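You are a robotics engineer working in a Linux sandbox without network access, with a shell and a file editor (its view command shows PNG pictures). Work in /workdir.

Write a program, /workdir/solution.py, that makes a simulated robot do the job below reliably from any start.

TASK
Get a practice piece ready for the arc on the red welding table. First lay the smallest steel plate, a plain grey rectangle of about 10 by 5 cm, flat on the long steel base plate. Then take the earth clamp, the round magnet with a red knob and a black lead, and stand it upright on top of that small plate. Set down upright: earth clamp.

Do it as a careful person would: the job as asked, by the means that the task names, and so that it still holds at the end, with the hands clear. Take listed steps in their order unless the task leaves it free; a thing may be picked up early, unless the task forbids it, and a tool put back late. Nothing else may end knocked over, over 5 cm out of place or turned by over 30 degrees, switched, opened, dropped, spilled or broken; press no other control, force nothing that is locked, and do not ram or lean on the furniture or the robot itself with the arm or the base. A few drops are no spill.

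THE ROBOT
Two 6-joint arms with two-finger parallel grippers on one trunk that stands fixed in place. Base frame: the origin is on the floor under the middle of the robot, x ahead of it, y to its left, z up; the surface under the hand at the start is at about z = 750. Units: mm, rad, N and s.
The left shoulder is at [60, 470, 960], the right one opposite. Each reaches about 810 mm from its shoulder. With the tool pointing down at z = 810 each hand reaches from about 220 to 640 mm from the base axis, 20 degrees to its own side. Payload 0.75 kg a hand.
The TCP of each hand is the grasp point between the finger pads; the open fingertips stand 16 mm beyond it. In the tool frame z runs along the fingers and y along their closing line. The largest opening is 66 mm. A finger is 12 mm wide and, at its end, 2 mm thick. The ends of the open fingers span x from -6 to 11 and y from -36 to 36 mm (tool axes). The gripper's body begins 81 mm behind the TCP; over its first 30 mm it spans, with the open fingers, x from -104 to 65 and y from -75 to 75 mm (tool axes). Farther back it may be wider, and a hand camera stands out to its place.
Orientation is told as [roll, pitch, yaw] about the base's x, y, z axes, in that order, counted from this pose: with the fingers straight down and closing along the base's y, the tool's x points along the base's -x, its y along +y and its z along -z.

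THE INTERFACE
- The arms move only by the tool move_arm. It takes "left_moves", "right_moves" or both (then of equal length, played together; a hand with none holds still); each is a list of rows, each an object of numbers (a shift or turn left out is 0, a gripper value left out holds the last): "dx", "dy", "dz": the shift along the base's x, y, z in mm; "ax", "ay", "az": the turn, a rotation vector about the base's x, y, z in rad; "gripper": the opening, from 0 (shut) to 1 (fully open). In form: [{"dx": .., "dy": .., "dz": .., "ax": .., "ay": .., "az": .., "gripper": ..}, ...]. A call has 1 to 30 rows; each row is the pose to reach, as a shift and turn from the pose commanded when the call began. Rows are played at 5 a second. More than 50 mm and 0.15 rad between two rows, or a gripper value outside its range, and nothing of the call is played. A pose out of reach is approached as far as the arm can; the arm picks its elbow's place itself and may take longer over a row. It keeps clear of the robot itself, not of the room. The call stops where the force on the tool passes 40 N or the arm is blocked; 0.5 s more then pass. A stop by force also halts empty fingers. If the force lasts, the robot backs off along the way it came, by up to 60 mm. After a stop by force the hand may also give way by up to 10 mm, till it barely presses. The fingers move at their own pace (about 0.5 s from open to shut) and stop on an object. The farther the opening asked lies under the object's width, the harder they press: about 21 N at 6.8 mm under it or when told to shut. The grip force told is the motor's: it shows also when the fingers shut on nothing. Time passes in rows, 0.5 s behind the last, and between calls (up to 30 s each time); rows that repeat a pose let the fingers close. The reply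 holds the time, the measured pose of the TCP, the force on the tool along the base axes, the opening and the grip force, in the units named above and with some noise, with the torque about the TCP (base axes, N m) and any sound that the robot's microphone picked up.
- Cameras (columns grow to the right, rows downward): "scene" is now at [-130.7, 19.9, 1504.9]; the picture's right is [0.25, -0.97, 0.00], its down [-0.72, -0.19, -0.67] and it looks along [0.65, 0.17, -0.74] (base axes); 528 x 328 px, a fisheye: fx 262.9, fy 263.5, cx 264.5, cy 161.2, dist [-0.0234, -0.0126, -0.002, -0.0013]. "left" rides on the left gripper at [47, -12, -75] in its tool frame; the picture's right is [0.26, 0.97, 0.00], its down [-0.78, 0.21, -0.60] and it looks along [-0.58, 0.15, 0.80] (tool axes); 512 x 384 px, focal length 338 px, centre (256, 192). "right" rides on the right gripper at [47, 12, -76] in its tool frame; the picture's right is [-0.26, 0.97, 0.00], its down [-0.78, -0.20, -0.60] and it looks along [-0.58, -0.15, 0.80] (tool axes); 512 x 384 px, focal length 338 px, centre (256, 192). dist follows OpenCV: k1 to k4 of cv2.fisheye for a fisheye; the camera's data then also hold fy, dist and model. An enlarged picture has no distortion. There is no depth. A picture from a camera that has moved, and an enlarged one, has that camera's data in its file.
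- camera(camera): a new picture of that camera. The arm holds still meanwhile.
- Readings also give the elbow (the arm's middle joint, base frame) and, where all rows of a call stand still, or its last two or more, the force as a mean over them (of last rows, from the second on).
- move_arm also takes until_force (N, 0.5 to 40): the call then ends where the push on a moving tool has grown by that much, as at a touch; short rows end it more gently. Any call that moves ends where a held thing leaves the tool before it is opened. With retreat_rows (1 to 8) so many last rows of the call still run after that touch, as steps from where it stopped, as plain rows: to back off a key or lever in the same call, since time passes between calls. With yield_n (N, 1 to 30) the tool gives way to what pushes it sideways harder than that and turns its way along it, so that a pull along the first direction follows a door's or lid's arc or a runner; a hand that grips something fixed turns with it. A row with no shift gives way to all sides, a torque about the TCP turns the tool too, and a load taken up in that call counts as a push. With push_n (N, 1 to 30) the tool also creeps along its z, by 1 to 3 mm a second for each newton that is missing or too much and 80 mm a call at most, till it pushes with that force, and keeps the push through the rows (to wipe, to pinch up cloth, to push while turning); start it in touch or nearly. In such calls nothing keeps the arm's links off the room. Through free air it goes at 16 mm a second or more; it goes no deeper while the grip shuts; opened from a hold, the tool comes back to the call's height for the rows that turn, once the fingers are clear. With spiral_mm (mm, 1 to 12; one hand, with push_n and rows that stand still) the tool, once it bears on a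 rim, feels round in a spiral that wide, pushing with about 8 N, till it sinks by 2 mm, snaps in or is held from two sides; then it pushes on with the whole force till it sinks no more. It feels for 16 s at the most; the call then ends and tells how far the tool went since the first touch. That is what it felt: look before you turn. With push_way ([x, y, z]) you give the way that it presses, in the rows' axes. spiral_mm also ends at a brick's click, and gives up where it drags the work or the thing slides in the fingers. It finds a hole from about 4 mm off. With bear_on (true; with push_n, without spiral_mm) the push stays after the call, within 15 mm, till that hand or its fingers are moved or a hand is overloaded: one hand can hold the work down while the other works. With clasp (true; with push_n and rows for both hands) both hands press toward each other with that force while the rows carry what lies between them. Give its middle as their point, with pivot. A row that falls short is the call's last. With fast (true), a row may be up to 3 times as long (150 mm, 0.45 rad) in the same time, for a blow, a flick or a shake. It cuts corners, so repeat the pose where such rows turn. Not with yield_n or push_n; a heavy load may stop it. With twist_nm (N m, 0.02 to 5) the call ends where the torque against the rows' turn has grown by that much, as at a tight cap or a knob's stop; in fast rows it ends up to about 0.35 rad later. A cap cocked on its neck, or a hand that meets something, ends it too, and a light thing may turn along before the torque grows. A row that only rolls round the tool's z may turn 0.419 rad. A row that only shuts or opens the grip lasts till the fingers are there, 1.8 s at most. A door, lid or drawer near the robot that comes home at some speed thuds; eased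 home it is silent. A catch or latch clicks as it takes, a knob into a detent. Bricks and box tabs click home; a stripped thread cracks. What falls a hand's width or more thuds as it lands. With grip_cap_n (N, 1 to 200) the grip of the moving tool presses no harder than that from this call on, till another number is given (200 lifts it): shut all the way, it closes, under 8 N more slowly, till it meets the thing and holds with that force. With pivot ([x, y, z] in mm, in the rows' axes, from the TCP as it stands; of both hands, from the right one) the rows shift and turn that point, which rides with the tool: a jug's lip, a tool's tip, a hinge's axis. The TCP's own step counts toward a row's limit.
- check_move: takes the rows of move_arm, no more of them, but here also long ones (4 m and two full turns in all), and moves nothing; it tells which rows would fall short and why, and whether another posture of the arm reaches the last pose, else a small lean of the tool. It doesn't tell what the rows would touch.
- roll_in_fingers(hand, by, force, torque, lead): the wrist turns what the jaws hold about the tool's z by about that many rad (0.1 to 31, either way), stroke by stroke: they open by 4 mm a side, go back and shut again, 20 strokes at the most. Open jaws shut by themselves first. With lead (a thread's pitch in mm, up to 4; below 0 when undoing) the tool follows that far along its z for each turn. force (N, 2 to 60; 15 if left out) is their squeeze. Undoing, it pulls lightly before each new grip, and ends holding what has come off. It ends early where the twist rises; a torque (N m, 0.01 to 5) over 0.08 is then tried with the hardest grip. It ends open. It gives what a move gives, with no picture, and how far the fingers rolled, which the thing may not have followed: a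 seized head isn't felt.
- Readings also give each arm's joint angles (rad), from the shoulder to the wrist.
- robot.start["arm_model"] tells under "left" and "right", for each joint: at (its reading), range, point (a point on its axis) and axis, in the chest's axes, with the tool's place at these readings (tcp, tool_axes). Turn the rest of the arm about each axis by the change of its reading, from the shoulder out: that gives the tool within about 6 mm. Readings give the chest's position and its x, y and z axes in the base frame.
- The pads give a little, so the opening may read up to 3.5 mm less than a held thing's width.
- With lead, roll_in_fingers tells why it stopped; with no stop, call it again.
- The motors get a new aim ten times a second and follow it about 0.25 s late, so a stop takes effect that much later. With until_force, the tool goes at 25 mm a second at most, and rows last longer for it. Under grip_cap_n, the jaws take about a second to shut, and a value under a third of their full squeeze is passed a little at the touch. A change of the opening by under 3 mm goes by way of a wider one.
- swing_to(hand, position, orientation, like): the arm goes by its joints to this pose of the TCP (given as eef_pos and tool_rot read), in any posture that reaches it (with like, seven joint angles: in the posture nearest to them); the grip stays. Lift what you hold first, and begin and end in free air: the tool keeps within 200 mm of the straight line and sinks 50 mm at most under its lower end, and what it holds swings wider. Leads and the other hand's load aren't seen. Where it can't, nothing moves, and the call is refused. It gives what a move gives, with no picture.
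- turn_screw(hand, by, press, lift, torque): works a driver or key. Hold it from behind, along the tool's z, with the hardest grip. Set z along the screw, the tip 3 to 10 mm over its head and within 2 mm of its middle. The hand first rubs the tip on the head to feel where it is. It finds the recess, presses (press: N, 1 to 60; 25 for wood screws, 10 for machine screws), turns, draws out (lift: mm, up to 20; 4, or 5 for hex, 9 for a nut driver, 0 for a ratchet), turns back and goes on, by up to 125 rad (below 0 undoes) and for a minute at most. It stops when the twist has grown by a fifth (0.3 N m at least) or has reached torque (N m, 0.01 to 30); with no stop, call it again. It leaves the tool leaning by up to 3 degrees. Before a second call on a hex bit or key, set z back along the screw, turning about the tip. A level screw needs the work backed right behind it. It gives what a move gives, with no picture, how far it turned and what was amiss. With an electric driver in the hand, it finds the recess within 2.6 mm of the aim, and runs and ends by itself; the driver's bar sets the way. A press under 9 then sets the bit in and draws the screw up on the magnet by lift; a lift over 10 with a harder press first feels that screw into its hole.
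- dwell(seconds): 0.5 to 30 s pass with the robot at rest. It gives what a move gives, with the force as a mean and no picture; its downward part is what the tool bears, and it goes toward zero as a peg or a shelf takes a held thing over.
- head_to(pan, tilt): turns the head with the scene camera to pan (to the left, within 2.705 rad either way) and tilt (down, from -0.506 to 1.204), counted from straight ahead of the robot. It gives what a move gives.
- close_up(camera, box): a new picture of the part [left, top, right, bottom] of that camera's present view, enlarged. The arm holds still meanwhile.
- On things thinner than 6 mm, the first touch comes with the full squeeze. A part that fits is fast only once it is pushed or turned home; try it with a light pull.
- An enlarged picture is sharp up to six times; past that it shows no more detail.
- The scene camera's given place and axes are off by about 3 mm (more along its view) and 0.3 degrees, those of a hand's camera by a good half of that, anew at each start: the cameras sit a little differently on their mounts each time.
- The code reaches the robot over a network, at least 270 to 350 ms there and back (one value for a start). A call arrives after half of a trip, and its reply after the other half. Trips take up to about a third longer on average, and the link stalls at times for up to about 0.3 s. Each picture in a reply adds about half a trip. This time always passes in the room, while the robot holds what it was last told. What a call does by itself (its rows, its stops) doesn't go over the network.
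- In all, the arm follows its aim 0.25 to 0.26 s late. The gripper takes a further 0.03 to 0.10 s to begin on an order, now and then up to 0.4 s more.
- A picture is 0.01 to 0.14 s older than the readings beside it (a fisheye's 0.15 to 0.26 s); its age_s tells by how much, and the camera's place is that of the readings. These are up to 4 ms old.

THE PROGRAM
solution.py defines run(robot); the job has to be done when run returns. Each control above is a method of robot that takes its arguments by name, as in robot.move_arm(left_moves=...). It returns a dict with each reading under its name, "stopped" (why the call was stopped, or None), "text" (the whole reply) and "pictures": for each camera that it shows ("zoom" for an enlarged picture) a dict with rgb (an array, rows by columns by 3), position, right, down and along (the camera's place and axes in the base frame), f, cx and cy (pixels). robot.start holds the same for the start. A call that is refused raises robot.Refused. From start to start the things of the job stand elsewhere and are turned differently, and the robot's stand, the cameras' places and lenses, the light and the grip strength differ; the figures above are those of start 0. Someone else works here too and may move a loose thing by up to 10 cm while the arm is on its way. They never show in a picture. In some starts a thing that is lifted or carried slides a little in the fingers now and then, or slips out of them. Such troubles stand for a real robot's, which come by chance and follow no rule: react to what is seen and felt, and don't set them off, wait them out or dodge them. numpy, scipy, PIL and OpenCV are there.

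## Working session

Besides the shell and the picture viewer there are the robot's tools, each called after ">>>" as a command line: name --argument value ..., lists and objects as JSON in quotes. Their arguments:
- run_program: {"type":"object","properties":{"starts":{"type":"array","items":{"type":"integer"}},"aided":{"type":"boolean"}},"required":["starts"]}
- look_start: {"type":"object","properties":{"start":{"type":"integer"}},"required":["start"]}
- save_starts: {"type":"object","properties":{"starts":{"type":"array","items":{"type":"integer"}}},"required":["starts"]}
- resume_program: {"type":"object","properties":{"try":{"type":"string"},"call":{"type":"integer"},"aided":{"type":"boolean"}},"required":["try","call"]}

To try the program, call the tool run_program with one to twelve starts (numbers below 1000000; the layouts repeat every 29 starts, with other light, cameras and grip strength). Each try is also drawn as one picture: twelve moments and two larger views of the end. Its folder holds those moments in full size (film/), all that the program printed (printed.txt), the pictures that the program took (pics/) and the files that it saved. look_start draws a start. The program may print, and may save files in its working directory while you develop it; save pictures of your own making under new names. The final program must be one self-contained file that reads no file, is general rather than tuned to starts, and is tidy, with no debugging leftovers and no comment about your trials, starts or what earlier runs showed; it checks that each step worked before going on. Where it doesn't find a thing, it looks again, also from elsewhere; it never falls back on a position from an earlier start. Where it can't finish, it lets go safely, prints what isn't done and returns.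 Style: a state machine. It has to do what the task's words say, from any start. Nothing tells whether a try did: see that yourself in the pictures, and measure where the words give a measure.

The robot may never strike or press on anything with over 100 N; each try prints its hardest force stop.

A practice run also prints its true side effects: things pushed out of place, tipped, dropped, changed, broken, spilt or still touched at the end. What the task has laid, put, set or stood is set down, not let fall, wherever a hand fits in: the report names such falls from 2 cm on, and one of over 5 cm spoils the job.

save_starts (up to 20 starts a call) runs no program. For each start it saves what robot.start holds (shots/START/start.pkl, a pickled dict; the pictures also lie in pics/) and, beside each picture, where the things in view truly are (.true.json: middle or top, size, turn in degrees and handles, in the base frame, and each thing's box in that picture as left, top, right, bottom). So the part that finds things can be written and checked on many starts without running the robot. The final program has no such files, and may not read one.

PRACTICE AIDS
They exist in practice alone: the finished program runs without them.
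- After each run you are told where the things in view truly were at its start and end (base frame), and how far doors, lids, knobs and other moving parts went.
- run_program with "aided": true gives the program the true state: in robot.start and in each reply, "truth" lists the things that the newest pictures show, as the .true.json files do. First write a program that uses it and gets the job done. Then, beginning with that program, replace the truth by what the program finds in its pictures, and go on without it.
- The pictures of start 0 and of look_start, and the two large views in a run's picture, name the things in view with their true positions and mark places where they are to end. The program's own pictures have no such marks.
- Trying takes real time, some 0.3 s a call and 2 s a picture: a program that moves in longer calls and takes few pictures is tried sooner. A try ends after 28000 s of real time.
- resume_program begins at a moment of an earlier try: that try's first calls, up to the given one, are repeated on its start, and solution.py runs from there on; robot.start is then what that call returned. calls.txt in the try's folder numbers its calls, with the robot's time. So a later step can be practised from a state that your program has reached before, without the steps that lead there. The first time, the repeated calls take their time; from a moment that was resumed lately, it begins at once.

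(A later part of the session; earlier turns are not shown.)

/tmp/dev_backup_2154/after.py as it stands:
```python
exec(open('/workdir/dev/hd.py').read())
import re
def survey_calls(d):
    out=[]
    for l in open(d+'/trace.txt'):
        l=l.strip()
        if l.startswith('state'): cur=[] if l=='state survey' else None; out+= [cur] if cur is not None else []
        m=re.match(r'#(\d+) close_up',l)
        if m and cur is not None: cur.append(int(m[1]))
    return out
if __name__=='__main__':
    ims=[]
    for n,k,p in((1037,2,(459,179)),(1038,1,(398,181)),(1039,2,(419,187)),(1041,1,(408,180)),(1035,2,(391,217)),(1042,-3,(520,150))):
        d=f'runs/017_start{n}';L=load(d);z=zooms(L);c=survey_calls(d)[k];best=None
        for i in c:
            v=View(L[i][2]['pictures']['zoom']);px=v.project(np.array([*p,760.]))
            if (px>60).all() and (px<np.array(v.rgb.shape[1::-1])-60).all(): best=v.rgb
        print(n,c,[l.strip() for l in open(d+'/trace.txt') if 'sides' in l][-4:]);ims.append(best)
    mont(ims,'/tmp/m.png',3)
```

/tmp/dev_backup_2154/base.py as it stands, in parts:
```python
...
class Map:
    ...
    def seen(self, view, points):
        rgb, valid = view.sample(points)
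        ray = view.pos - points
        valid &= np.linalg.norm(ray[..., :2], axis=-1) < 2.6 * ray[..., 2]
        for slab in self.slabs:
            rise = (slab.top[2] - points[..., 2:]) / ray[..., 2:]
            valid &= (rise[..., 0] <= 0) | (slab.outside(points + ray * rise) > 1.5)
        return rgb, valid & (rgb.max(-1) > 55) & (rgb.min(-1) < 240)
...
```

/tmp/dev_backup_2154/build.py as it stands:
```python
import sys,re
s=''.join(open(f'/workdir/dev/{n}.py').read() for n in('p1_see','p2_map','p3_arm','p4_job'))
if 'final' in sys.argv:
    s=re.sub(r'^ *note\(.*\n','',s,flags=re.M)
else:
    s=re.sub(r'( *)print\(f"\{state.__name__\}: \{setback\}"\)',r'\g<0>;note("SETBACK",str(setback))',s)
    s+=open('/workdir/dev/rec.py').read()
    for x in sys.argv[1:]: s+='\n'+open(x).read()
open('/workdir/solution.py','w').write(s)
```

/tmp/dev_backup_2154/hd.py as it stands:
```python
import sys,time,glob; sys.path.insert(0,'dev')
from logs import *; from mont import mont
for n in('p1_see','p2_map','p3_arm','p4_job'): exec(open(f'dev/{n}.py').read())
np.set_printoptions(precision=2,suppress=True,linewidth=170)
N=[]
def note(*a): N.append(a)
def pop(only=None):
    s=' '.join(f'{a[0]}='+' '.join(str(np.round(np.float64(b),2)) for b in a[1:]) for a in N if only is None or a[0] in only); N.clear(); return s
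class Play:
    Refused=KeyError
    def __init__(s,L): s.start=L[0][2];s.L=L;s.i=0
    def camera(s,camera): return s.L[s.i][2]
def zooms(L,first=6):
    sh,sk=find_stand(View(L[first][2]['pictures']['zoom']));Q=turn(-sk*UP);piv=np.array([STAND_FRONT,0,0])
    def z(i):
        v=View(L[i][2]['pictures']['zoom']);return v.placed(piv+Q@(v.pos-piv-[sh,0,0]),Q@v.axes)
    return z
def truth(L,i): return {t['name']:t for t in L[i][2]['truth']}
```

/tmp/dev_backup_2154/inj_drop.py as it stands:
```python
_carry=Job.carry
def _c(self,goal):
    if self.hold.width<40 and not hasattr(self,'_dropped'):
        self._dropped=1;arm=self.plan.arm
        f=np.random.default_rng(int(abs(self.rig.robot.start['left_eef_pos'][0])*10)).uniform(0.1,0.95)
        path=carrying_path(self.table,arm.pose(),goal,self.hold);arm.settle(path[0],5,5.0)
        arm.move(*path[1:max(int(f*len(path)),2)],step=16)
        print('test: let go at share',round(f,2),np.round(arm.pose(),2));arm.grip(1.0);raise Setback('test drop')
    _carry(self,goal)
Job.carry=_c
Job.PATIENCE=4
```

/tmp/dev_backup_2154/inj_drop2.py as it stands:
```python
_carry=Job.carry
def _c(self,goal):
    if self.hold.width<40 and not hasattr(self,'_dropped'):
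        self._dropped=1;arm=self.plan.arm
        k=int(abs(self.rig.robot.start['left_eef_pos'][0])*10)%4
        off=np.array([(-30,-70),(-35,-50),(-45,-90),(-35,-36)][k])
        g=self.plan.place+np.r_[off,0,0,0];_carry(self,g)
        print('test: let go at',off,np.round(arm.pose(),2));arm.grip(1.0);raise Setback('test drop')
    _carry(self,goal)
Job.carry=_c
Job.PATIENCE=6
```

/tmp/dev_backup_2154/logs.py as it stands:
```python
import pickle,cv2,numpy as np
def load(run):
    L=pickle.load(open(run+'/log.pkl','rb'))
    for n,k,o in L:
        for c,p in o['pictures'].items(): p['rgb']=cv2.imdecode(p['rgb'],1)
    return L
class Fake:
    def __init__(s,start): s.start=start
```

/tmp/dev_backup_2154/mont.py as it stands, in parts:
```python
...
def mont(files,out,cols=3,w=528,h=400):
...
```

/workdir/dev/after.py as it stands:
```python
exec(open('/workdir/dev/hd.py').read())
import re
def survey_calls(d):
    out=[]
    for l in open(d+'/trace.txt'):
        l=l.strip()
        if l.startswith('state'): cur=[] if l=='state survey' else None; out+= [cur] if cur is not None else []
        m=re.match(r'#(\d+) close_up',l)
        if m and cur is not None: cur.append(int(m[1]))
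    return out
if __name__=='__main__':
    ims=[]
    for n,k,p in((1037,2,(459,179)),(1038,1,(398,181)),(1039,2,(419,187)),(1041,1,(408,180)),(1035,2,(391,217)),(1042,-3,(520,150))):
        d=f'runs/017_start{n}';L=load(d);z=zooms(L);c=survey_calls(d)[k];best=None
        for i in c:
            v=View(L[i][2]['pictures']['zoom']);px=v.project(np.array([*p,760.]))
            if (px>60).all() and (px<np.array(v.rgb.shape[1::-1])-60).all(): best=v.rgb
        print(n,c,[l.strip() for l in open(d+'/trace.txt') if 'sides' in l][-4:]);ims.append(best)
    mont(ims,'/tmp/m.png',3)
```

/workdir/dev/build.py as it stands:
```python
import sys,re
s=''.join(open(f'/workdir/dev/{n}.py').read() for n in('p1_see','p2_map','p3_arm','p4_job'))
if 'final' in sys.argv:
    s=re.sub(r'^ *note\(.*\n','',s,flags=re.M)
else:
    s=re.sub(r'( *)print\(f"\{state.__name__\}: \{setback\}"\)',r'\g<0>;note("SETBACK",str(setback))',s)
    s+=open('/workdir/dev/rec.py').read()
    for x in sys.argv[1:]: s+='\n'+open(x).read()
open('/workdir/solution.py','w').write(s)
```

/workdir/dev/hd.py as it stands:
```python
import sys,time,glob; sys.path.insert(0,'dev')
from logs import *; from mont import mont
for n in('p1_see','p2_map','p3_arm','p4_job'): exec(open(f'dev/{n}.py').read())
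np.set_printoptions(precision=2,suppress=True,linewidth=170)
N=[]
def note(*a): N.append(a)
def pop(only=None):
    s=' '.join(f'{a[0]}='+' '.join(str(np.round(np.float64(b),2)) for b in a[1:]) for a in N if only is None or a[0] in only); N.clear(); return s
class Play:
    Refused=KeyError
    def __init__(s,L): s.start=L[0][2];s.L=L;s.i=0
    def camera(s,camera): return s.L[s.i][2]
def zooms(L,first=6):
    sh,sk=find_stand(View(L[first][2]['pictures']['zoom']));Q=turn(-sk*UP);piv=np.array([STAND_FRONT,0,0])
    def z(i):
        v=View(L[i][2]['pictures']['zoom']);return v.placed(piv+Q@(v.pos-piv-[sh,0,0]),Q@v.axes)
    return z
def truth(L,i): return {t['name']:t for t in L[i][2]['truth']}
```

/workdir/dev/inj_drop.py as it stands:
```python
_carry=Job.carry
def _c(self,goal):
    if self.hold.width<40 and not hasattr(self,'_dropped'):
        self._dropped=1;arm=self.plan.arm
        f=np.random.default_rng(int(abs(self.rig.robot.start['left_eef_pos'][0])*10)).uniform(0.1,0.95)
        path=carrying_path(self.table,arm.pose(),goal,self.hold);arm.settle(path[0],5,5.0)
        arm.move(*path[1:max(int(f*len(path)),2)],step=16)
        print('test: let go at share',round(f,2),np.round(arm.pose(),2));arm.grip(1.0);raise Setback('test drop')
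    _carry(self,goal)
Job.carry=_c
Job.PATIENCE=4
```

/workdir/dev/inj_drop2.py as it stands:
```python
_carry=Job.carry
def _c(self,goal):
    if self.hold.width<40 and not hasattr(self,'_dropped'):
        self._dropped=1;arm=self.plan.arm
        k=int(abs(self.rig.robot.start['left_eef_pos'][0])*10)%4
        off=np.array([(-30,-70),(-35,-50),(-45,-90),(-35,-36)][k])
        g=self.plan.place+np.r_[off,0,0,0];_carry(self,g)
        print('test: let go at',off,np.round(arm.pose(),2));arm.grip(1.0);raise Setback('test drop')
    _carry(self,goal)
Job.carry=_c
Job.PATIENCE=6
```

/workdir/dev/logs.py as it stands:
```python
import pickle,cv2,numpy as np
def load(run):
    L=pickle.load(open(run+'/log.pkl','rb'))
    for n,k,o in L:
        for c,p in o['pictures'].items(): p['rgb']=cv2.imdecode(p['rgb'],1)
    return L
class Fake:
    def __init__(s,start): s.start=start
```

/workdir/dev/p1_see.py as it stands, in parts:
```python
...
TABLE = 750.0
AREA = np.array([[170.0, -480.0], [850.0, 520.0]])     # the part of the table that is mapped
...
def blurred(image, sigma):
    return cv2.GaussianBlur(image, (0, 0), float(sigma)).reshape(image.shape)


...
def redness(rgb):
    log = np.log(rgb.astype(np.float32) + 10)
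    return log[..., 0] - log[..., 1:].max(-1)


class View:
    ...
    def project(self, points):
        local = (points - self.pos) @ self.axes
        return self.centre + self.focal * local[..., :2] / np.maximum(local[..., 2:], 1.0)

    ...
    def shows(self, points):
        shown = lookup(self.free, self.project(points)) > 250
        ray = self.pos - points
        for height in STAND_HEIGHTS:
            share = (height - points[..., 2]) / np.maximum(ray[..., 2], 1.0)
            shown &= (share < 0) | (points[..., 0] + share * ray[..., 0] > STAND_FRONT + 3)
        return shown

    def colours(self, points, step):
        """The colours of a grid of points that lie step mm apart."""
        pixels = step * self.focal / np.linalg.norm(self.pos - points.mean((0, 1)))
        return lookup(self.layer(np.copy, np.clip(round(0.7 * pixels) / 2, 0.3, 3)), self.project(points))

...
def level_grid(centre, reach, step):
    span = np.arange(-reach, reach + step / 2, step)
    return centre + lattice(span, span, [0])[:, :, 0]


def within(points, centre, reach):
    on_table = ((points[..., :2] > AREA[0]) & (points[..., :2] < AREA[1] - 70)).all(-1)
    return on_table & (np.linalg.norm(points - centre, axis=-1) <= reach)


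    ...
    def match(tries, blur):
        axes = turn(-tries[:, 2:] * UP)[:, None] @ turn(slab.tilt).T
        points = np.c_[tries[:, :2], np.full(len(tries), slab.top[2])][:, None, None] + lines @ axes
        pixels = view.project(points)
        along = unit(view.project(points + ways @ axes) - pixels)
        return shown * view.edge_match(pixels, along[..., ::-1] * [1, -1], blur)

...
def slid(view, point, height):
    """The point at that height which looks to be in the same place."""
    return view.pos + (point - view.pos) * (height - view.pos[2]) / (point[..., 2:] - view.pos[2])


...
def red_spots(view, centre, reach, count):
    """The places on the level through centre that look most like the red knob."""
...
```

```bash
cd /workdir; for d in runs/020_*; do echo $(basename $d) $(grep "^ *held" $d/trace.txt | tail -1 | tr -s ' ') $(grep stands $d/trace.txt | tail -1| tr -s ' ') $(grep found $d/trace.txt | tail -1| sed 's/.*\[//') $(grep close_up $d/trace.txt | tail -1); done; awk '/state carry_coupon/{f=1} /state reach_clamp/{f=0} f' runs/020_start1047/trace.txt | grep -v "^ *sides\|reg \|spot\|clamp parts\|under" | cut -c1-190 | tr -s ' '
```

```text
020_start1001 held 0.56 [ 1.15 -0.08 -6.53] [-0.09 -0.01 -1. ] [523.84 188.9 783.92] stands [ 3.68 -3.77 -0. ] 761.18 3.35 0.05 0.03 1. ]) #93 close_up scene [('coupon', [536.0, 187.0, 761.0], -180.0, 0), (' clamp', [553.0, 189.0, 792.0], -68.0, 1)]
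020_start1002 held 0.54 [-0.84 0.44 -0.73] [-0.6 0.04 -0.8 ] [530.47 -58.17 781.97] stands [-2.08 1.29 0. ] 756.27 1.76 0.03 -0.01 1. ]) #98 close_up scene [('coupon', [547.0, -58.0, 761.0], 0.0, 0), (' clamp', [558.0, -54.0, 792.0], -70.0, 1)]
020_start1008 held 0.58 [-0.6 3.65 -4.36] [-0.13 0.05 -0.99] [525.68 180.49 783.7 ] stands [-1.91 1.09 0. ] 760.01 3.05 0.05 0.01 1. ]) #92 close_up scene [('coupon', [538.0, 187.0, 761.0], 180.0, 0), (' clamp', [550.0, 192.0, 792.0], -71.0, 1)]
020_start1023 held 0.55 [ 1.96 -2.31 -4.94] [-0.09 -0. -1. ] [478.92 132.74 783.12] stands [-0.28 0.81 0. ] 764.66 3.8 0.07 0.01 1. ]) #90 close_up scene [('coupon', [488.0, 135.0, 761.0], 1.0, 0), (' clamp', [501.0, 141.0, 792.0], -68.0, 1)]
020_start1025 held 0.56 [ 1.59 -1.8 -3.19] [-0.09 -0.02 -1. ] [479.65 137.6 783.2 ] stands [ 1.62 -0.4 -0. ] 763.69 3.25 0.05 0.02 1. ]) #94 close_up scene [('coupon', [490.0, 135.0, 761.0], -179.0, 0), (' clamp', [504.0, 140.0, 792.0], -68.0, 2)]
020_start1031 held 0.57 [-0.56 -0.01 -2.5 ] [-0.53 -0.01 -0.85] [530.03 -57.77 783.19] stands [0.24 0.69 0. ] 761.21 1.2 0. -0.02 1. ]) #91 close_up scene [('coupon', [544.0, -58.0, 761.0], 1.0, 0), (' clamp', [556.0, -54.0, 793.0], -69.0, 2)]
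020_start1042 held 0.56 [-2.23 2.19 -2.35] [-0.34 -0. -0.94] [522.28 136.72 783.63] stands [-1.55 0.63 -0. ] 764.81 1.07 0.01 0.02 1. ]) #94 close_up scene [('coupon', [536.0, 138.0, 761.0], -179.0, 0), (' clamp', [546.0, 144.0, 792.0], -70.0, 1)]
020_start1043 held 0.6 [ 0.38 0.43 -5.6 ] [-0.16 -0. -0.99] [520.23 135.76 784.31] stands [-1.23 1.64 0. ] 755.98 5.08 0.09 -0. 1. ]) #95 close_up scene [('coupon', [535.0, 135.0, 761.0], -1.0, 0), (' clamp', [548.0, 141.0, 792.0], -69.0, 2)]
020_start1047 held 0.52 [-1.51 -3.52 -2.29] [-0.34 -0.01 -0.94] [529.82 136.87 783.46] stands [ 0.48 -2.42 0. ] 767.08 2.6 0.02 0.04 1. ]) #122 close_up scene [('coupon', [540.0, 134.0, 761.0], 180.0, 0), (' clamp', [552.0, 137.0, 792.0], -68.0, 2)]
020_start1048 held 0.61 [ 4. -2.79 14.93] [-0.31 0.02 -0.95] [527.04 127.27 783.4 ] stands [-2.05 0.43 0. ] 759.64 6.33 0.11 0.01 0.99]) #90 close_up scene [('coupon', [541.0, 140.0, 761.0], -175.0, 0), (' clamp', [553.0, 145.0, 792.0], -71.0, 3)]
 state carry_coupon
 path [16. 16. 16. 16. 16. 16. 16. 16. 16. 16. 16. 16. 16. 16. 16. 16. 16. 16. 16. 16. 16.]
#30 t=46.7 l n=6 [273.51 164.81 781.55 -1.18 -0.08 -0.01] F [-1.6, 3.1, -13.3] w 49.5 
#31 t=48.2 l n=3 [275.09 162.29 789.67 -1.18 -0.1 -0. ] F [8.9, -13.2, -10.0] w 49.5 
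#32 t=50.2 l n=6 [336.18 151.75 792.02 -0.89 -0.12 0.01] F [-11.2, 12.3, 0.6] w 49.5 
#33 t=52.2 l n=6 [397.9 148.38 788.51 -0.59 -0.1 0.01] F [-14.2, 12.0, 0.1] w 49.5 
#34 t=54.2 l n=6 [460.46 138.4 785.84 -0.29 -0.1 0. ] F [-17.4, 14.4, -0.3] w 49.5 
#35 t=56.2 l n=6 [522.28 140.22 787.79 0.01 -0.1 0. ] F [-22.6, 18.9, 1.0] w 49.5 
#36 camera left [('coupon', [521.0, 122.0, 761.0], -173.0, 0), (' clamp', [359.0, -41.0, 808.0], -90.0, 1)]
 state lay_coupon
#37 t=58.2 l n=4 [524.9 140.34 790.37 0.01 -0.1 0. ] F [-10.5, 7.2, -0.4] w 0.0 stopped in row 1 (left hand): the held thing left the tool; the commanded pose is now the measured one 
 SETBACK the left arm stopped in row 1 (left hand): the held thing left the tool; the commanded pose is now the measured one
 state recover
 state let_go
#38 t=60.6 l n=4 [524.79 140.74 790.56 0.01 -0.1 0. ] F [-1.3, 0.8, -0.1] w 65.7 
#39 t=63.6 l n=11 [515.7 137.12 908.29 0.01 -0.09 0.01] F [-2.4, 2.6, -9.9] w 65.7 
 state survey
#40 t=67.3 l n=14 [ 330.98 468.08 1023.4 0. -0.02 -0.04] F [13.4, -0.6, 4.7] w 65.7 
#41 close_up scene [('coupon', [521.0, 122.0, 761.0], -173.0, 0), (' clamp', [359.0, -41.0, 808.0], -90.0, 1)]
#42 close_up scene [('coupon', [521.0, 122.0, 761.0], -173.0, 0), (' clamp', [359.0, -41.0, 808.0], -90.0, 1)]
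#43 close_up scene [('coupon', [521.0, 122.0, 761.0], -173.0, 0), (' clamp', [359.0, -41.0, 808.0], -90.0, 1)]
#44 close_up scene [('coupon', [521.0, 122.0, 761.0], -173.0, 0), (' clamp', [359.0, -41.0, 808.0], -90.0, 1)]
 found slab([568.18 -39.44 758. ] 90.0) slab([522.67 124.78 764. ] 7.1) clamp([346.85 -39.77 828.92] [ 0.02 -0.01 1. ])
 state choose
 stands [-184. -143.8 0. ] 781.93 1.3
 state reach_coupon
 plan 17.07 left [519.52 124.38 775.17 0.12 -0.2 0. ] [534.87 140.54 775.17 0. -0.2 0. ]
#45 t=74.1 l n=13 [473.03 158.07 920.58 0.12 0. 0.01] F [-19.7, 16.7, -5.5] w 65.7 
#46 t=76.0 l n=5 [476.05 120.13 881.66 0.12 -0.2 0. ] F [3.4, -3.6, 6.6] w 65.7 
#47 camera left [('coupon', [521.0, 122.0, 761.0], -173.0, 0), (' clamp', [359.0, -41.0, 808.0], -90.0, 1)]
 seen coupon [-0.37 -0.66 0. ] 0.22
#48 t=80.2 l n=7 [516.87 123.54 804.97 0.13 -0.2 0. ] F [-19.1, 15.3, 2.9] w 65.7 
#49 camera left [('coupon', [521.0, 122.0, 761.0], -173.0, 0), (' clamp', [359.0, -41.0, 808.0], -90.0, 1)]
 seen coupon [-1.39 -0.1 0. ] -0.11
 state grip_coupon
#50 t=83.2 l n=3 [519.1 124.28 790.67 0.12 -0.2 0. ] F [-4.1, 3.6, 4.1] w 65.7 
#51 t=84.4 l n=2 [517.08 124.58 788. 0.13 -0.2 0. ] F [9.5, -8.6, 3.5] w 65.7 
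#52 t=85.6 l n=2 [518.3 123.7 787.69 0.12 -0.2 -0. ] F [-5.2, 4.5, 3.9] w 65.7 
#53 t=86.9 l n=2 [517.68 123.91 784.6 0.12 -0.2 -0. ] F [-11.3, 10.6, 4.1] w 65.7 
#54 t=88.2 l n=2 [519.21 122.43 782.49 0.13 -0.2 -0. ] F [-19.9, 17.3, 3.1] w 65.7 
#55 t=89.4 l n=2 [519.21 122.33 781.8 0.13 -0.2 -0. ] F [-10.4, 9.7, 3.7] w 65.7 
#56 t=90.7 l n=2 [519.31 122.15 779.01 0.13 -0.2 -0. ] F [-8.1, 5.8, 3.7] w 65.7 
#57 t=91.9 l n=2 [519. 121.86 775.52 0.13 -0.2 0. ] F [-14.6, 12.2, 5.1] w 65.7 
#58 t=93.2 l n=2 [518.99 121.87 773.63 0.13 -0.2 0. ] F [-10.7, 9.3, 4.0] w 65.7 
#59 t=94.4 l n=2 [521.03 120.43 773.2 0.13 -0.21 -0.01] F [6.1, -4.9, 5.3] w 65.7 
#60 t=95.7 l n=2 [521.03 120.33 772.8 0.13 -0.21 -0.01] F [-4.5, 4.9, 7.4] w 65.7 
#61 t=96.9 l n=2 [519.9 121.42 772.81 0.13 -0.21 -0. ] F [1.8, -1.6, 0.8] w 65.7 
 touch -2.37 2.
#62 t=98.8 l n=4 [519.99 121.82 772.71 0.13 -0.21 -0. ] F [5.3, -5.9, 2.4] w 49.4 
 state carry_coupon
 path [16. 16. 16.]
#63 t=100.6 l n=5 [515.61 125.29 774.54 0.13 -0.18 0.02] F [13.2, -10.3, -10.3] w 49.4 
#64 t=102.4 l n=5 [518.72 122.5 786.17 0.13 -0.2 0. ] F [17.4, -15.3, -10.4] w 49.4 
#65 t=103.8 l n=3 [520.01 138.25 791.3 -0. -0.2 -0.01] F [22.0, -19.3, -8.3] w 49.4 
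#66 camera left [('coupon', [523.0, 133.0, 779.0], 180.0, 1), (' clamp', [359.0, -41.0, 808.0], -90.0, 1)]
 state lay_coupon
#67 t=106.4 l n=4 [537.9 137.29 804.73 -0. -0.22 -0.02] F [-22.2, 17.8, -1.0] w 49.4 
#68 t=108.2 l n=5 [536.37 140.51 789.16 -0. -0.2 -0. ] F [-11.6, 8.6, 2.0] w 49.4 
#69 t=109.5 l n=2 [535.01 141.82 783.18 0. -0.2 0.01] F [1.7, -1.9, 1.9] w 49.4 
#70 t=110.8 l n=2 [533.56 143.12 778.5 0. -0.19 0.01] F [6.7, -5.1, 1.2] w 49.4 
#71 t=112.1 l n=2 [534.09 141.76 776.61 0. -0.2 -0. ] F [-10.2, 7.1, 2.4] w 49.4 
#72 t=113.3 l n=2 [534.39 141.38 774.71 0. -0.2 -0. ] F [-13.1, 10.1, 2.2] w 49.4 
#73 t=114.6 l n=2 [535.41 140.6 774.61 -0. -0.2 -0. ] F [-7.0, 6.0, 3.0] w 49.4 
#74 t=115.8 l n=2 [536.23 139.73 773.41 -0. -0.21 -0.01] F [2.9, -1.8, 4.4] w 49.4 
#75 t=117.3 l n=2 [536.44 139.54 773.11 -0. -0.21 -0.01] F [1.9, -1.4, 7.2] w 49.4 
#76 t=118.5 l n=2 [537.05 139.06 773.3 -0. -0.22 -0.01] F [4.4, -3.9, 8.4] w 49.4 
#77 t=119.8 l n=2 [536.74 139.35 773.3 0. -0.21 -0.01] F [-2.5, 2.0, 1.2] w 49.4 
 touch 0.5 2.
 state let_go
#78 t=121.4 l n=4 [535.43 139.42 773.21 -0. -0.21 -0.01] F [-0.8, 0.7, 0.0] w 65.7 
#79 t=124.7 l n=12 [508.01 139.59 912.46 0. -0.2 0. ] F [-2.1, 3.1, -10.3] w 65.7 
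 state survey
#80 t=128.3 l n=14 [ 329.76 466.47 1022.09 0.01 -0.02 -0.04] F [14.4, -0.4, 3.9] w 65.7 
#81 close_up scene [('coupon', [539.0, 134.0, 761.0], 180.0, 0), (' clamp', [359.0, -41.0, 808.0], -90.0, 1)]
#82 close_up scene [('coupon', [539.0, 134.0, 761.0], 180.0, 0), (' clamp', [359.0, -41.0, 808.0], -90.0, 1)]
#83 close_up scene [('coupon', [539.0, 134.0, 761.0], 180.0, 0), (' clamp', [359.0, -41.0, 808.0], -90.0, 1)]
 found slab([567.99 -39.52 758. ] 90.1) slab([540.18 137.05 764. ] 0.3) clamp([347.02 -39.83 828.64] [ 0.02 -0.01 1. ])
 state choose
 stands [-183.2 -176.79 0. ] 781.65 1.3
```

```bash
cd /workdir; for d in runs/014_* runs/015_*; do echo == $d; ls $d; cat $d/printed.txt | cut -c1-160 | head -70; done; tail -5 runs/014_start1020/calls.txt; head -3 runs/014_start1020/calls.txt
```

```text
== runs/014_start1020
calls.txt
film
film.png
printed.txt
solution.py
True
rest [407.0, 42.7, 801.2] [0.034, -0.03, -0.058] F [-8.1, 11.7, -0.7] T [-0.27, -0.39, -0.06] w 28.8 
roll [406.4, 43.0, 799.5] [-0.042, -0.037, -0.053] F [19.5, -24.5, -1.6] T [0.68, 0.12, 0.05] w 28.2 
roll [405.6, 42.6, 798.0] [-0.127, -0.04, -0.042] F [-7.6, 8.6, -0.6] T [0.03, 0.04, 0.04] w 27.9 stopped in row 3 (left hand): the force on the tool passed its
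up [405.5, 42.6, 798.1] [-0.124, -0.038, -0.042] F [-7.7, 10.5, -5.7] T [-0.72, -0.31, 0.05] w 27.9 
up [405.1, 43.0, 798.2] [-0.12, -0.035, -0.042] F [-5.9, 7.1, -11.5] T [-0.66, -0.31, 0.07] w 27.9 
up [403.9, 44.7, 798.2] [-0.11, -0.028, -0.042] F [-4.8, 4.4, -13.4] T [-0.66, -0.41, 0.05] w 28.1 
up [402.4, 46.2, 798.4] [-0.099, -0.019, -0.044] F [-4.5, 4.2, -16.6] T [-0.6, -0.43, 0.06] w 28.2 
up [401.0, 47.8, 798.7] [-0.091, -0.012, -0.045] F [0.6, -1.2, -20.5] T [-0.54, -0.45, 0.02] w 28.2 
== runs/015_start1020
calls.txt
film
film.png
printed.txt
solution.py
rest [407.0, 42.7, 801.2] [0.034, -0.03, -0.058] F [-8.1, 11.7, -0.7] w 28.8 
up [406.9, 42.8, 801.2] [0.034, -0.03, -0.058] F [-0.2, 2.5, -4.2] w 28.8 
up [406.8, 42.9, 801.3] [0.034, -0.028, -0.058] F [-2.5, 4.9, -11.7] w 28.8 
up [406.7, 42.9, 801.3] [0.035, -0.026, -0.057] F [15.3, -19.5, -11.4] w 28.8 
up [405.7, 43.8, 801.2] [0.04, -0.023, -0.057] F [-3.1, 6.4, -19.8] w 28.8 
up [404.3, 45.6, 801.1] [0.049, -0.014, -0.059] F [-0.3, 1.9, -21.3] w 28.8 
up [403.4, 46.6, 801.6] [0.054, -0.009, -0.059] F [-2.6, 3.6, -24.6] w 28.9 
up [401.8, 48.7, 801.5] [0.064, 0.0, -0.061] F [-3.7, 5.6, -27.7] w 28.9 
up [400.8, 49.5, 801.6] [0.07, 0.005, -0.061] F [1.9, -2.4, -28.6] w 28.9 
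up [398.8, 51.8, 801.9] [0.082, 0.017, -0.063] F [-10.5, 13.7, -34.0] w 28.9 
up [398.8, 51.8, 801.9] [0.084, 0.017, -0.061] F [7.1, -7.3, -32.2] w 28.9 
up [397.6, 54.5, 801.9] [0.094, 0.026, -0.063] F [13.2, -16.2, 3.5] w 28.8 stopped in row 3 (left hand): the force on the tool passed its limit a
88 149.2 s move_arm
89 150.6 s move_arm
90 152.1 s move_arm
91 153.6 s move_arm
92 155.0 s move_arm
1 3.7 s move_arm
2 5.6 s move_arm
3 7.2 s head_to
```

```bash
cd /workdir; sed -i 's/np.r_\[off,0,0,0\]/np.r_[off,0,0,0,0]/; s/Job.PATIENCE=6//' dev/inj_drop2.py; sed -i 's/np.round(arm.pose(),2))/np.round(arm.pose(),2).tolist())/' dev/inj_drop2.py dev/inj_drop.py; sed -i 's/Job.PATIENCE=4//' dev/inj_drop.py; python3 dev/build.py dev/inj_drop2.py
```

```text
(no output)
```

>>> run_program --starts '[1018,1020,1021,1022,1049,1050]' --aided true

```text
start 1018: the program ran to its end; ended at 255 s after 150 calls; force stops 0; side effects: none; picture: runs/021_start1018/film.png
truly, at the start (base frame, mm): steel coupon middle [276.0, 158.0, 753.0], turned 112.0 degrees; steel base plate middle [567.0, -41.0, 754.0], turned -90.0 degrees; magnetic earth clamp middle [359.0, -41.0, 808.0], turned -90.0 degrees; sanding block middle [351.0, -50.0, 765.0], turned -90.0 degrees; gas nozzle middle [523.0, 271.0, 762.0], turned -40.0 degrees; thin test plate middle [602.0, -148.0, 769.0], turned -95.0 degrees; thick test plate middle [598.0, -153.0, 762.0], turned -87.0 degrees; welded test plate middle [618.0, -155.0, 774.0], turned -52.0 degrees
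truly, at the end (base frame, mm): steel coupon middle [541.0, 136.0, 761.0], turned 178.0 degrees; steel base plate middle [567.0, -41.0, 754.0], turned -90.0 degrees; magnetic earth clamp middle [506.0, 96.0, 790.0], turned -76.0 degrees; gas nozzle middle [523.0, 271.0, 762.0], turned -40.0 degrees
truly, parts that move: torch trigger slides from 0 (shut) to 5 (open) mm: -0 at the start, -0 to -0 on the way, -0 at the end
test: let go at [-35 -36] [500.98, 99.88, 848.74, -0.22, -0.33, -0.01]
carry_clamp: test drop
aim_clamp: the small plate is no longer where it was
aim_clamp: the small plate is no longer where it was
Not done, or not seen to be done: stand the earth clamp on the small plate

start 1020: the program ran to its end; ended at 204 s after 124 calls; force stops 0; side effects: none; picture: runs/021_start1020/film.png
truly, at the start (base frame, mm): steel coupon middle [292.0, 289.0, 753.0], turned -68.0 degrees; steel base plate middle [467.0, 59.0, 754.0], turned -90.0 degrees; magnetic earth clamp middle [259.0, 59.0, 808.0], turned -90.0 degrees; gas nozzle middle [423.0, 371.0, 762.0], turned -40.0 degrees; sanding block middle [251.0, 50.0, 765.0], turned -90.0 degrees; thin test plate middle [502.0, -48.0, 769.0], turned -95.0 degrees; thick test plate middle [498.0, -53.0, 762.0], turned -87.0 degrees; welded test plate middle [518.0, -55.0, 774.0], turned -52.0 degrees; torch trigger middle [596.0, 401.0, 766.0], slid to -0.0 (shut 0.0, open 5.0); welding torch middle [576.0, 390.0, 765.0], turned -40.0 degrees
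truly, at the end (base frame, mm): steel coupon middle [435.0, 142.0, 761.0], turned 0.0 degrees; steel base plate middle [465.0, 61.0, 754.0], turned -90.0 degrees; magnetic earth clamp middle [398.0, 54.0, 786.0], turned -63.0 degrees; gas nozzle middle [423.0, 371.0, 762.0], turned -40.0 degrees; welding torch middle [576.0, 390.0, 765.0], turned -40.0 degrees; tacked steel tee middle [650.0, -400.0, 778.0], turned -90.0 degrees
truly, parts that move: torch trigger slides from 0 (shut) to 5 (open) mm: -0 at the start, -0 to -0 on the way, -0 at the end
test: let go at [-45 -90] [389.66, 50.26, 836.01, 0.38, -0.0, -0.0]
carry_clamp: test drop
lift_clamp: the clamp clings to the steel under it
lift_clamp: the clamp clings to the steel under it
Not done, or not seen to be done: stand the earth clamp on the small plate

start 1021: the program ran to its end; ended at 226 s after 137 calls; force stops 0; side effects: none; picture: runs/021_start1021/film.png
truly, at the start (base frame, mm): steel coupon middle [334.0, 241.0, 753.0], turned 58.0 degrees; steel base plate middle [517.0, 9.0, 754.0], turned -90.0 degrees; magnetic earth clamp middle [309.0, 9.0, 808.0], turned -90.0 degrees; sanding block middle [301.0, 0.0, 765.0], turned -90.0 degrees; gas nozzle middle [473.0, 321.0, 762.0], turned -40.0 degrees; thin test plate middle [552.0, -98.0, 769.0], turned -95.0 degrees; thick test plate middle [548.0, -103.0, 762.0], turned -87.0 degrees; torch trigger middle [646.0, 351.0, 766.0], slid to -0.0 (shut 0.0, open 5.0); welded test plate middle [568.0, -105.0, 774.0], turned -52.0 degrees; welding torch middle [626.0, 340.0, 765.0], turned -40.0 degrees
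truly, at the end (base frame, mm): steel coupon middle [485.0, 185.0, 761.0], turned 0.0 degrees; steel base plate middle [514.0, 10.0, 754.0], turned -89.0 degrees; magnetic earth clamp middle [459.0, 133.0, 787.0], turned -71.0 degrees; gas nozzle middle [473.0, 321.0, 762.0], turned -40.0 degrees; torch trigger middle [646.0, 351.0, 766.0], slid to -0.0 (shut 0.0, open 5.0); welding torch middle [626.0, 340.0, 765.0], turned -40.0 degrees; tacked steel tee middle [700.0, -450.0, 778.0], turned -90.0 degrees
truly, parts that move: torch trigger slides from 0 (shut) to 5 (open) mm: -0 at the start, -0 to -0 on the way, -0 at the end
test: let go at [-35 -50] [458.24, 132.06, 847.44, 0.38, -0.02, -0.03]
carry_clamp: test drop
lift_clamp: the clamp clings to the steel under it
lift_clamp: the clamp clings to the steel under it
Not done, or not seen to be done: stand the earth clamp on the small plate

start 1022: the program ran to its end; ended at 214 s after 133 calls; force stops 0; side effects: none; picture: runs/021_start1022/film.png
truly, at the start (base frame, mm): steel coupon middle [293.0, 121.0, 753.0], turned -178.0 degrees; steel base plate middle [467.0, 9.0, 754.0], turned -90.0 degrees; magnetic earth clamp middle [259.0, 9.0, 808.0], turned -90.0 degrees; gas nozzle middle [423.0, 321.0, 762.0], turned -40.0 degrees; sanding block middle [251.0, 0.0, 765.0], turned -90.0 degrees; thin test plate middle [502.0, -98.0, 769.0], turned -95.0 degrees; thick test plate middle [498.0, -103.0, 762.0], turned -87.0 degrees; welded test plate middle [518.0, -105.0, 774.0], turned -52.0 degrees; torch trigger middle [596.0, 351.0, 766.0], slid to -0.0 (shut 0.0, open 5.0); welding torch middle [576.0, 340.0, 765.0], turned -40.0 degrees
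truly, at the end (base frame, mm): steel coupon middle [439.0, 89.0, 761.0], turned 179.0 degrees; steel base plate middle [462.0, 14.0, 754.0], turned -91.0 degrees; magnetic earth clamp middle [397.0, -4.0, 787.0], turned -62.0 degrees; gas nozzle middle [423.0, 321.0, 762.0], turned -40.0 degrees; welding torch middle [576.0, 340.0, 765.0], turned -40.0 degrees; tacked steel tee middle [650.0, -450.0, 778.0], turned -90.0 degrees
truly, parts that move: torch trigger slides from 0 (shut) to 5 (open) mm: -0 at the start, -0 to -0 on the way, -0 at the end
test: let go at [-45 -90] [393.81, -8.84, 834.68, 0.38, -0.0, 0.0]
carry_clamp: test drop
lift_clamp: the clamp clings to the steel under it
lift_clamp: the clamp clings to the steel under it
Not done, or not seen to be done: stand the earth clamp on the small plate

start 1049: the program ran to its end; ended at 202 s after 129 calls; force stops 0; side effects: none; picture: runs/021_start1049/film.png
truly, at the start (base frame, mm): steel coupon middle [292.0, 289.0, 753.0], turned -68.0 degrees; steel base plate middle [467.0, 59.0, 754.0], turned -90.0 degrees; magnetic earth clamp middle [259.0, 59.0, 808.0], turned -90.0 degrees; sanding block middle [251.0, 50.0, 765.0], turned -90.0 degrees; gas nozzle middle [423.0, 371.0, 762.0], turned -40.0 degrees; torch trigger middle [596.0, 401.0, 766.0], slid to -0.0 (shut 0.0, open 5.0); thin test plate middle [502.0, -48.0, 769.0], turned -95.0 degrees; thick test plate middle [498.0, -53.0, 762.0], turned -87.0 degrees; welded test plate middle [518.0, -55.0, 774.0], turned -52.0 degrees; welding torch middle [576.0, 390.0, 765.0], turned -40.0 degrees
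truly, at the end (base frame, mm): steel coupon middle [432.0, 142.0, 761.0], turned 0.0 degrees; steel base plate middle [464.0, 63.0, 754.0], turned -91.0 degrees; magnetic earth clamp middle [396.0, 52.0, 787.0], turned -63.0 degrees; gas nozzle middle [423.0, 371.0, 762.0], turned -40.0 degrees; welding torch middle [576.0, 390.0, 765.0], turned -40.0 degrees; tacked steel tee middle [650.0, -400.0, 778.0], turned -90.0 degrees
truly, parts that move: torch trigger slides from 0 (shut) to 5 (open) mm: -0 at the start, -0 to -0 on the way, -0 at the end
test: let go at [-45 -90] [388.75, 47.76, 836.18, 0.38, -0.0, 0.01]
carry_clamp: test drop
lift_clamp: the clamp clings to the steel under it
lift_clamp: the clamp clings to the steel under it
Not done, or not seen to be done: stand the earth clamp on the small plate

start 1050: the program ran to its end; ended at 327 s after 187 calls; force stops 0; side effects: none; picture: runs/021_start1050/film.png
truly, at the start (base frame, mm): steel coupon middle [334.0, 241.0, 753.0], turned 58.0 degrees; steel base plate middle [517.0, 9.0, 754.0], turned -90.0 degrees; magnetic earth clamp middle [309.0, 9.0, 808.0], turned -90.0 degrees; sanding block middle [301.0, 0.0, 765.0], turned -90.0 degrees; gas nozzle middle [473.0, 321.0, 762.0], turned -40.0 degrees; thin test plate middle [552.0, -98.0, 769.0], turned -95.0 degrees; thick test plate middle [548.0, -103.0, 762.0], turned -87.0 degrees; welded test plate middle [568.0, -105.0, 774.0], turned -52.0 degrees; torch trigger middle [646.0, 351.0, 766.0], slid to -0.0 (shut 0.0, open 5.0); welding torch middle [626.0, 340.0, 765.0], turned -40.0 degrees
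truly, at the end (base frame, mm): steel coupon middle [485.0, 187.0, 761.0], turned 0.0 degrees; steel base plate middle [517.0, 9.0, 754.0], turned -90.0 degrees; magnetic earth clamp middle [466.0, 111.0, 787.0], turned -69.0 degrees; welded test plate middle [568.0, -105.0, 774.0], turned -52.0 degrees; thin test plate middle [552.0, -98.0, 769.0], turned -95.0 degrees; thick test plate middle [548.0, -103.0, 762.0], turned -87.0 degrees; gas nozzle middle [473.0, 321.0, 762.0], turned -40.0 degrees; sanding block middle [301.0, 0.0, 765.0], turned -90.0 degrees; tacked steel tee middle [700.0, -450.0, 778.0], turned -90.0 degrees; torch trigger middle [646.0, 351.0, 766.0], slid to -0.0 (shut 0.0, open 5.0); welding torch middle [626.0, 340.0, 765.0], turned -40.0 degrees
truly, parts that move: torch trigger slides from 0 (shut) to 5 (open) mm: -0 at the start, -0 to -0 on the way, -0 at the end
test: let go at [-30 -70] [459.7, 114.23, 848.22, 0.38, -0.02, -0.03]
carry_clamp: test drop
search: no standing clamp is seen
search: no standing clamp is seen
lift_clamp: the clamp clings to the steel under it
search: no standing clamp is seen
Not done, or not seen to be done: stand the earth clamp on the small plate
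```

```bash
cd /workdir; awk '/test drop/{f=1} f' runs/021_start1050/trace.txt | grep -v "^ *sides\|reg \|under" | cut -c1-150 | tr -s ' ' | head -48; grep -h "clamp parts" -B0 runs/02[01]_*/trace.txt | wc -l
```

```text
 SETBACK test drop
 state recover
 state let_go
#69 t=111.4 l n=4 [460.5 114.83 848.72 0.38 -0.02 -0.03] F [-6.3, 5.5, 1.7] w 66.0 
#70 t=113.6 l n=7 [459.07 116.52 910.63 0.39 -0.01 -0.02] F [1.2, 0.5, -8.7] w 66.0 
 state survey
#71 t=117.3 l n=14 [ 332.75 463.92 1019.08 -0. 0.01 -0.05] F [12.9, -1.6, 1.7] w 66.0 
#72 close_up scene [('coupon', [485.0, 187.0, 761.0], 0.0, 0), (' clamp', [466.0, 111.0, 787.0], -69.0, 1)]
 spot 0.79
 spot 0.75
 spot 0.73
 spot 0.73
#73 close_up scene [('coupon', [485.0, 187.0, 761.0], 0.0, 0), (' clamp', [466.0, 111.0, 787.0], -69.0, 1)]
 spot 0.77
 clamp parts [0.23 0.04 0.14 0.16]
#74 close_up scene [('coupon', [485.0, 187.0, 761.0], 0.0, 0), (' clamp', [466.0, 111.0, 787.0], -69.0, 1)]
 spot 0.74
 clamp parts [0.13 0. 0.11 0.07]
#75 close_up scene [('coupon', [485.0, 187.0, 761.0], 0.0, 0), (' clamp', [466.0, 111.0, 787.0], -69.0, 1)]
 spot 0.73
 clamp parts [0.03 0.03 0.07 0.05]
#76 close_up scene [('coupon', [485.0, 187.0, 761.0], 0.0, 0), (' clamp', [466.0, 111.0, 787.0], -69.0, 1)]
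 spot 0.73
 clamp parts [0.03 0.15 0.09 0.18]
#77 close_up scene [('coupon', [485.0, 187.0, 761.0], 0.0, 0), (' clamp', [466.0, 111.0, 787.0], -69.0, 1)]
 found slab([516.91 9.75 758. ] 89.9) slab([485.64 187.87 764. ] -0.3) None
 state search
#78 t=124.3 l n=7 [297.57 304.05 932.39 0. -0. 0.01] F [-6.4, 7.3, 0.6] w 66.0 
#79 camera left [('coupon', [485.0, 187.0, 761.0], 0.0, 0), (' clamp', [466.0, 111.0, 787.0], -69.0, 1)]
 spot 0.52
 clamp parts [0.04 0. 0.04 0.06]
#80 t=128.7 l n=8 [300.99 101.25 927.41 -0. -0.01 0.01] F [-4.4, 10.6, 0.8] w 66.0 
#81 camera left [('coupon', [485.0, 187.0, 761.0], 0.0, 0), (' clamp', [466.0, 111.0, 787.0], -69.0, 1)]
 spot 0.52
 clamp parts [0.14 0.02 0.22 0.16]
#82 t=134.5 l n=13 [330.1 463.95 999.66 -0. 0.01 -0.01] F [3.6, -1.8, -9.0] w 66.0 
#83 t=138.0 r n=13 [ 298.8 -103.9 921. 0.5 0.02 -0.01] F [-9.2, -15.3, -2.8] w 66.1 
#84 camera right [('coupon', [485.0, 187.0, 761.0], 0.0, 0), (' clamp', [466.0, 111.0, 787.0], -69.0, 1)]
#85 t=142.3 r n=6 [299.04 -98.78 930.58 0. -0. -0. ] F [-7.6, -10.3, -4.0] w 66.1 
#86 camera right [('coupon', [485.0, 187.0, 761.0], 0.0, 0), (' clamp', [466.0, 111.0, 787.0], -69.0, 1)]
 spot 0.47
 clamp parts [0.06 0. 0. 0. ]
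#87 t=146.8 r n=8 [ 298.37 -298.95 931.27 -0. 0.01 -0. ] F [11.5, 9.6, 1.6] w 66.1 
#88 camera right [('coupon', [485.0, 187.0, 761.0], 0.0, 0), (' clamp', [466.0, 111.0, 787.0], -69.0, 1)]
 spot 0.5
 clamp parts [ 0.01 -0. 0.07 0.14]
#89 t=152.0 r n=7 [ 332.9 -470.05 1001.06 0. -0. 0.02] F [-4.5, 1.3, -9.1] w 66.1 
#90 t=154.9 l n=10 [465.96 256.07 922.47 0. 0. 0.01] F [-15.1, 9.4, -2.7] w 66.0 
445
```

```bash
cd /workdir; cat > dev/t_spots.py <<'E'
exec(open('/workdir/dev/after.py').read().split("if __name__")[0])
d='runs/021_start1050';L=load(d);z=zooms(L)
v=z(72);c=np.r_[AREA.mean(0),TABLE+62]
P=level_grid(c,400,2.0);rgb=v.colours(P,2.0)
r=redness(rgb);print(rgb.shape)
im=[v.rgb,np.ascontiguousarray(rgb[::-1,::-1]),np.dstack([np.clip(r*200,0,255).astype(np.uint8)[::-1,::-1]]*3)]
mont(im,'/tmp/m.png',3)
px=v.project(np.array([453,107,805.])).astype(int);print(v.rgb[px[1]-6:px[1]+7:3,px[0]].tolist())
for s in red_spots(v,c,520,4): px=v.project(s).astype(int);print(s,v.rgb[px[1],px[0]])
E
python3 dev/t_spots.py
```

```text
(401, 401, 3)
[[250, 117, 102], [255, 108, 93], [253, 98, 84], [244, 89, 78], [142, 27, 18]]
[564. 330. 812.] [48  7  6]
[ 776. -366.  812.] [210  89  88]
[ 742. -320.  812.] [214  95  94]
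[ 736. -388.  812.] [208  89  88]
```

View /tmp/m.png

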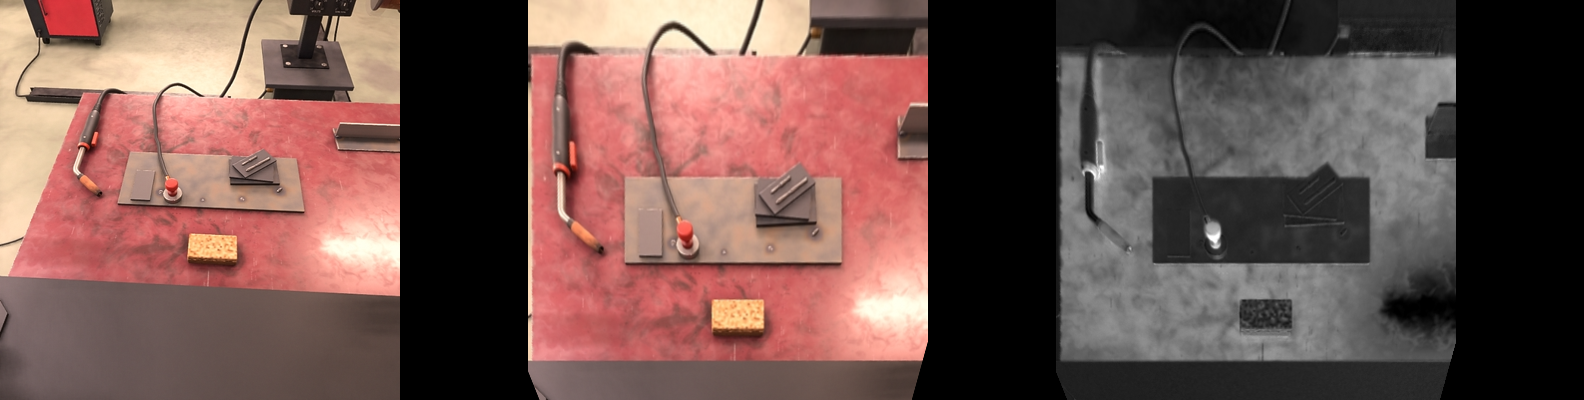

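```bash
cd /workdir; cat > dev/spotset.py <<'E'
exec(open('/workdir/dev/after.py').read().split("if __name__")[0])
import pickle
S=[];seen=set()
for d in sorted(glob.glob('runs/0*_start*')):
    if int(d[5:8])<8 or not glob.glob(d+'/log.pkl'): continue
    T=[l.strip() for l in open(d+'/trace.txt')];L=load(d)
    try: z=zooms(L)
    except Exception as e: print(d,e);continue
    ov=None
    for l in T:
        m=re.match(r'#(\d+) close_up',l)
        if m and L[int(m[1])][1]['box'][2]-L[int(m[1])][1]['box'][0]>200: ov=int(m[1])
        if l.startswith('found') and ov:
            g=[np.array(a.split(),float) for a in re.findall(r'\[(.*?)\]',l)]
            if l.endswith('None'):
                if 'truth' not in L[ov][2]: print('none',d,ov);continue
                t=truth(L,ov)['magnetic earth clamp'];k=np.array(t['centre'])+[-13,-4,19]
            else: k=g[-2]
            key=(d.split('start')[1],tuple(np.round(k[:2]/25)))
            if key in seen: continue
            seen.add(key);v=z(ov);c=np.r_[AREA.mean(0),TABLE+62]
            P=level_grid(c,540,2.0);ok=v.shows(P)&within(P,c,520)
            S.append((d[5:],ov,v.colours(P,2.0),ok,slid(v,k,812.),k[2]))
print(len(S));pickle.dump((P,S),open('/tmp/spots.pkl','wb'))
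E
python3 dev/spotset.py
cat > dev/spottest.py <<'E'
exec(open('/workdir/dev/hd.py').read())
import pickle
P,S=pickle.load(open('/tmp/spots.pkl','rb'))
def el(n): return cv2.getStructuringElement(cv2.MORPH_ELLIPSE,(n,n))
F={'old':lambda r:blurred(cv2.erode(r,el(11)),1.5),
   'dog':lambda r:blurred(r,4)-blurred(r,12),
   'dog.6':lambda r:blurred(r,4)-0.6*blurred(r,12),
   'er-.5':lambda r:blurred(cv2.erode(r,el(9)),1.5)-0.5*blurred(r,12),
   'er7-.5':lambda r:blurred(cv2.erode(r,el(7)),3)-0.5*blurred(r,12),
   'er7-.7':lambda r:blurred(cv2.erode(r,el(7)),3)-0.7*blurred(r,12),
   'er7-1':lambda r:blurred(cv2.erode(r,el(7)),3)-blurred(r,12),
   'tophat':lambda r:blurred(cv2.erode(r-cv2.morphologyEx(blurred(r,2),cv2.MORPH_OPEN,el(25)),el(7)),3),
   }
for n,f in F.items():
    R=[]
    for name,ov,rgb,ok,k,z in S:
        s=f(redness(rgb));s[~ok]=-9;d=np.linalg.norm(P-k,axis=-1)
        c=np.unravel_index(np.where(d<30,s,-9).argmax(),s.shape);t=s[c];off=d[c];s[d<60]=-9;rank=0;third=None
        for i in range(8):
            c=np.unravel_index(s.argmax(),s.shape);rank+=s[c]>t
            if i==3: third=s[c]
            s[np.linalg.norm(P-P[c],axis=-1)<45]=-9
        R.append((rank,t-third,off,z))
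    R=np.array(R);w=np.argsort(R[:,1])[:4]
    print(n,np.bincount(R[:,0].astype(int)),'margin',np.percentile(R[:,1],[0,5,50]),'off',np.percentile(R[:,2],[50,95,100]),[(S[i][0],round(S[i][5])) for i in w])
E
python3 dev/spottest.py
```

```text
170
old [164   5   0   0   1] margin [-0.01  0.1   0.19] off [2.43 4.12 5.29] [('021_start1050', 806), ('017_start1035', 804), ('021_start1050', 818), ('010_start1001', 808)]
dog [170] margin [0.15 0.2  0.36] off [ 9.87 12.6  13.48] [('011_start1005', 793), ('010_start1005', 821), ('010_start1005', 821), ('010_start1011', 822)]
dog.6 [170] margin [0.24 0.26 0.36] off [ 9.28 12.45 13.48] [('011_start1005', 793), ('021_start1050', 818), ('010_start1009', 828), ('012_start1020', 823)]
er-.5 [170] margin [0.12 0.19 0.26] off [3.96 6.63 9.57] [('021_start1050', 818), ('021_start1050', 806), ('017_start1037', 823), ('009_start213', 808)]
er7-.5 [170] margin [0.08 0.14 0.21] off [1.97 4.97 7.65] [('021_start1050', 818), ('021_start1050', 806), ('009_start213', 822), ('017_start1035', 804)]
er7-.7 [170] margin [0.06 0.13 0.2 ] off [1.96 4.54 7.65] [('021_start1050', 818), ('017_start1037', 823), ('008_start10', 825), ('009_start213', 822)]
er7-1 [170] margin [0.04 0.08 0.17] off [1.74 4.36 7.65] [('021_start1050', 818), ('008_start10', 825), ('017_start1035', 815), ('017_start1037', 823)]
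tophat [169   1] margin [0.08 0.13 0.33] off [1.75 5.44 7.65] [('017_start1035', 815), ('011_start1005', 793), ('010_start1005', 821), ('008_start20', 829)]
```

```bash
cd /workdir; python3 - <<'E'
s=open('dev/spottest.py').read()
i=s.index("F={");j=s.index("for n,f in F")
s=s[:i]+"""F={f'er{e} b{b} -{w} s{g}':(lambda r,e=e,b=b,w=w,g=g:blurred(cv2.erode(r,el(e)),b)-w*blurred(r,g)) for e,b in((11,1.5),(9,2.5)) for w,g in((.3,12),(.5,12),(.5,18))}
"""+s[j:]
exec(s)
E
```

```text
er11 b1.5 -0.3 s12 [167   3] margin [0.06 0.13 0.2 ] off [2.42 4.1  5.29] [('021_start1050', 806), ('021_start1050', 818), ('010_start1001', 808), ('017_start1035', 804)]
er11 b1.5 -0.5 s12 [170] margin [0.05 0.11 0.19] off [2.36 4.07 5.29] [('021_start1050', 818), ('021_start1050', 806), ('010_start1001', 808), ('017_start1035', 804)]
er11 b1.5 -0.5 s18 [169   1] margin [0.05 0.12 0.21] off [2.43 4.12 5.29] [('021_start1050', 818), ('010_start1001', 808), ('017_start1035', 804), ('021_start1050', 806)]
er9 b2.5 -0.3 s12 [167   3] margin [0.05 0.13 0.19] off [1.83 3.85 5.29] [('021_start1050', 806), ('021_start1050', 818), ('017_start1035', 804), ('010_start1001', 808)]
er9 b2.5 -0.5 s12 [170] margin [0.05 0.11 0.18] off [1.82 3.77 5.29] [('021_start1050', 818), ('021_start1050', 806), ('009_start213', 808), ('017_start1035', 804)]
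er9 b2.5 -0.5 s18 [169   1] margin [0.05 0.12 0.2 ] off [2.01 3.91 5.29] [('021_start1050', 818), ('021_start1050', 806), ('017_start1035', 804), ('009_start213', 808)]
```

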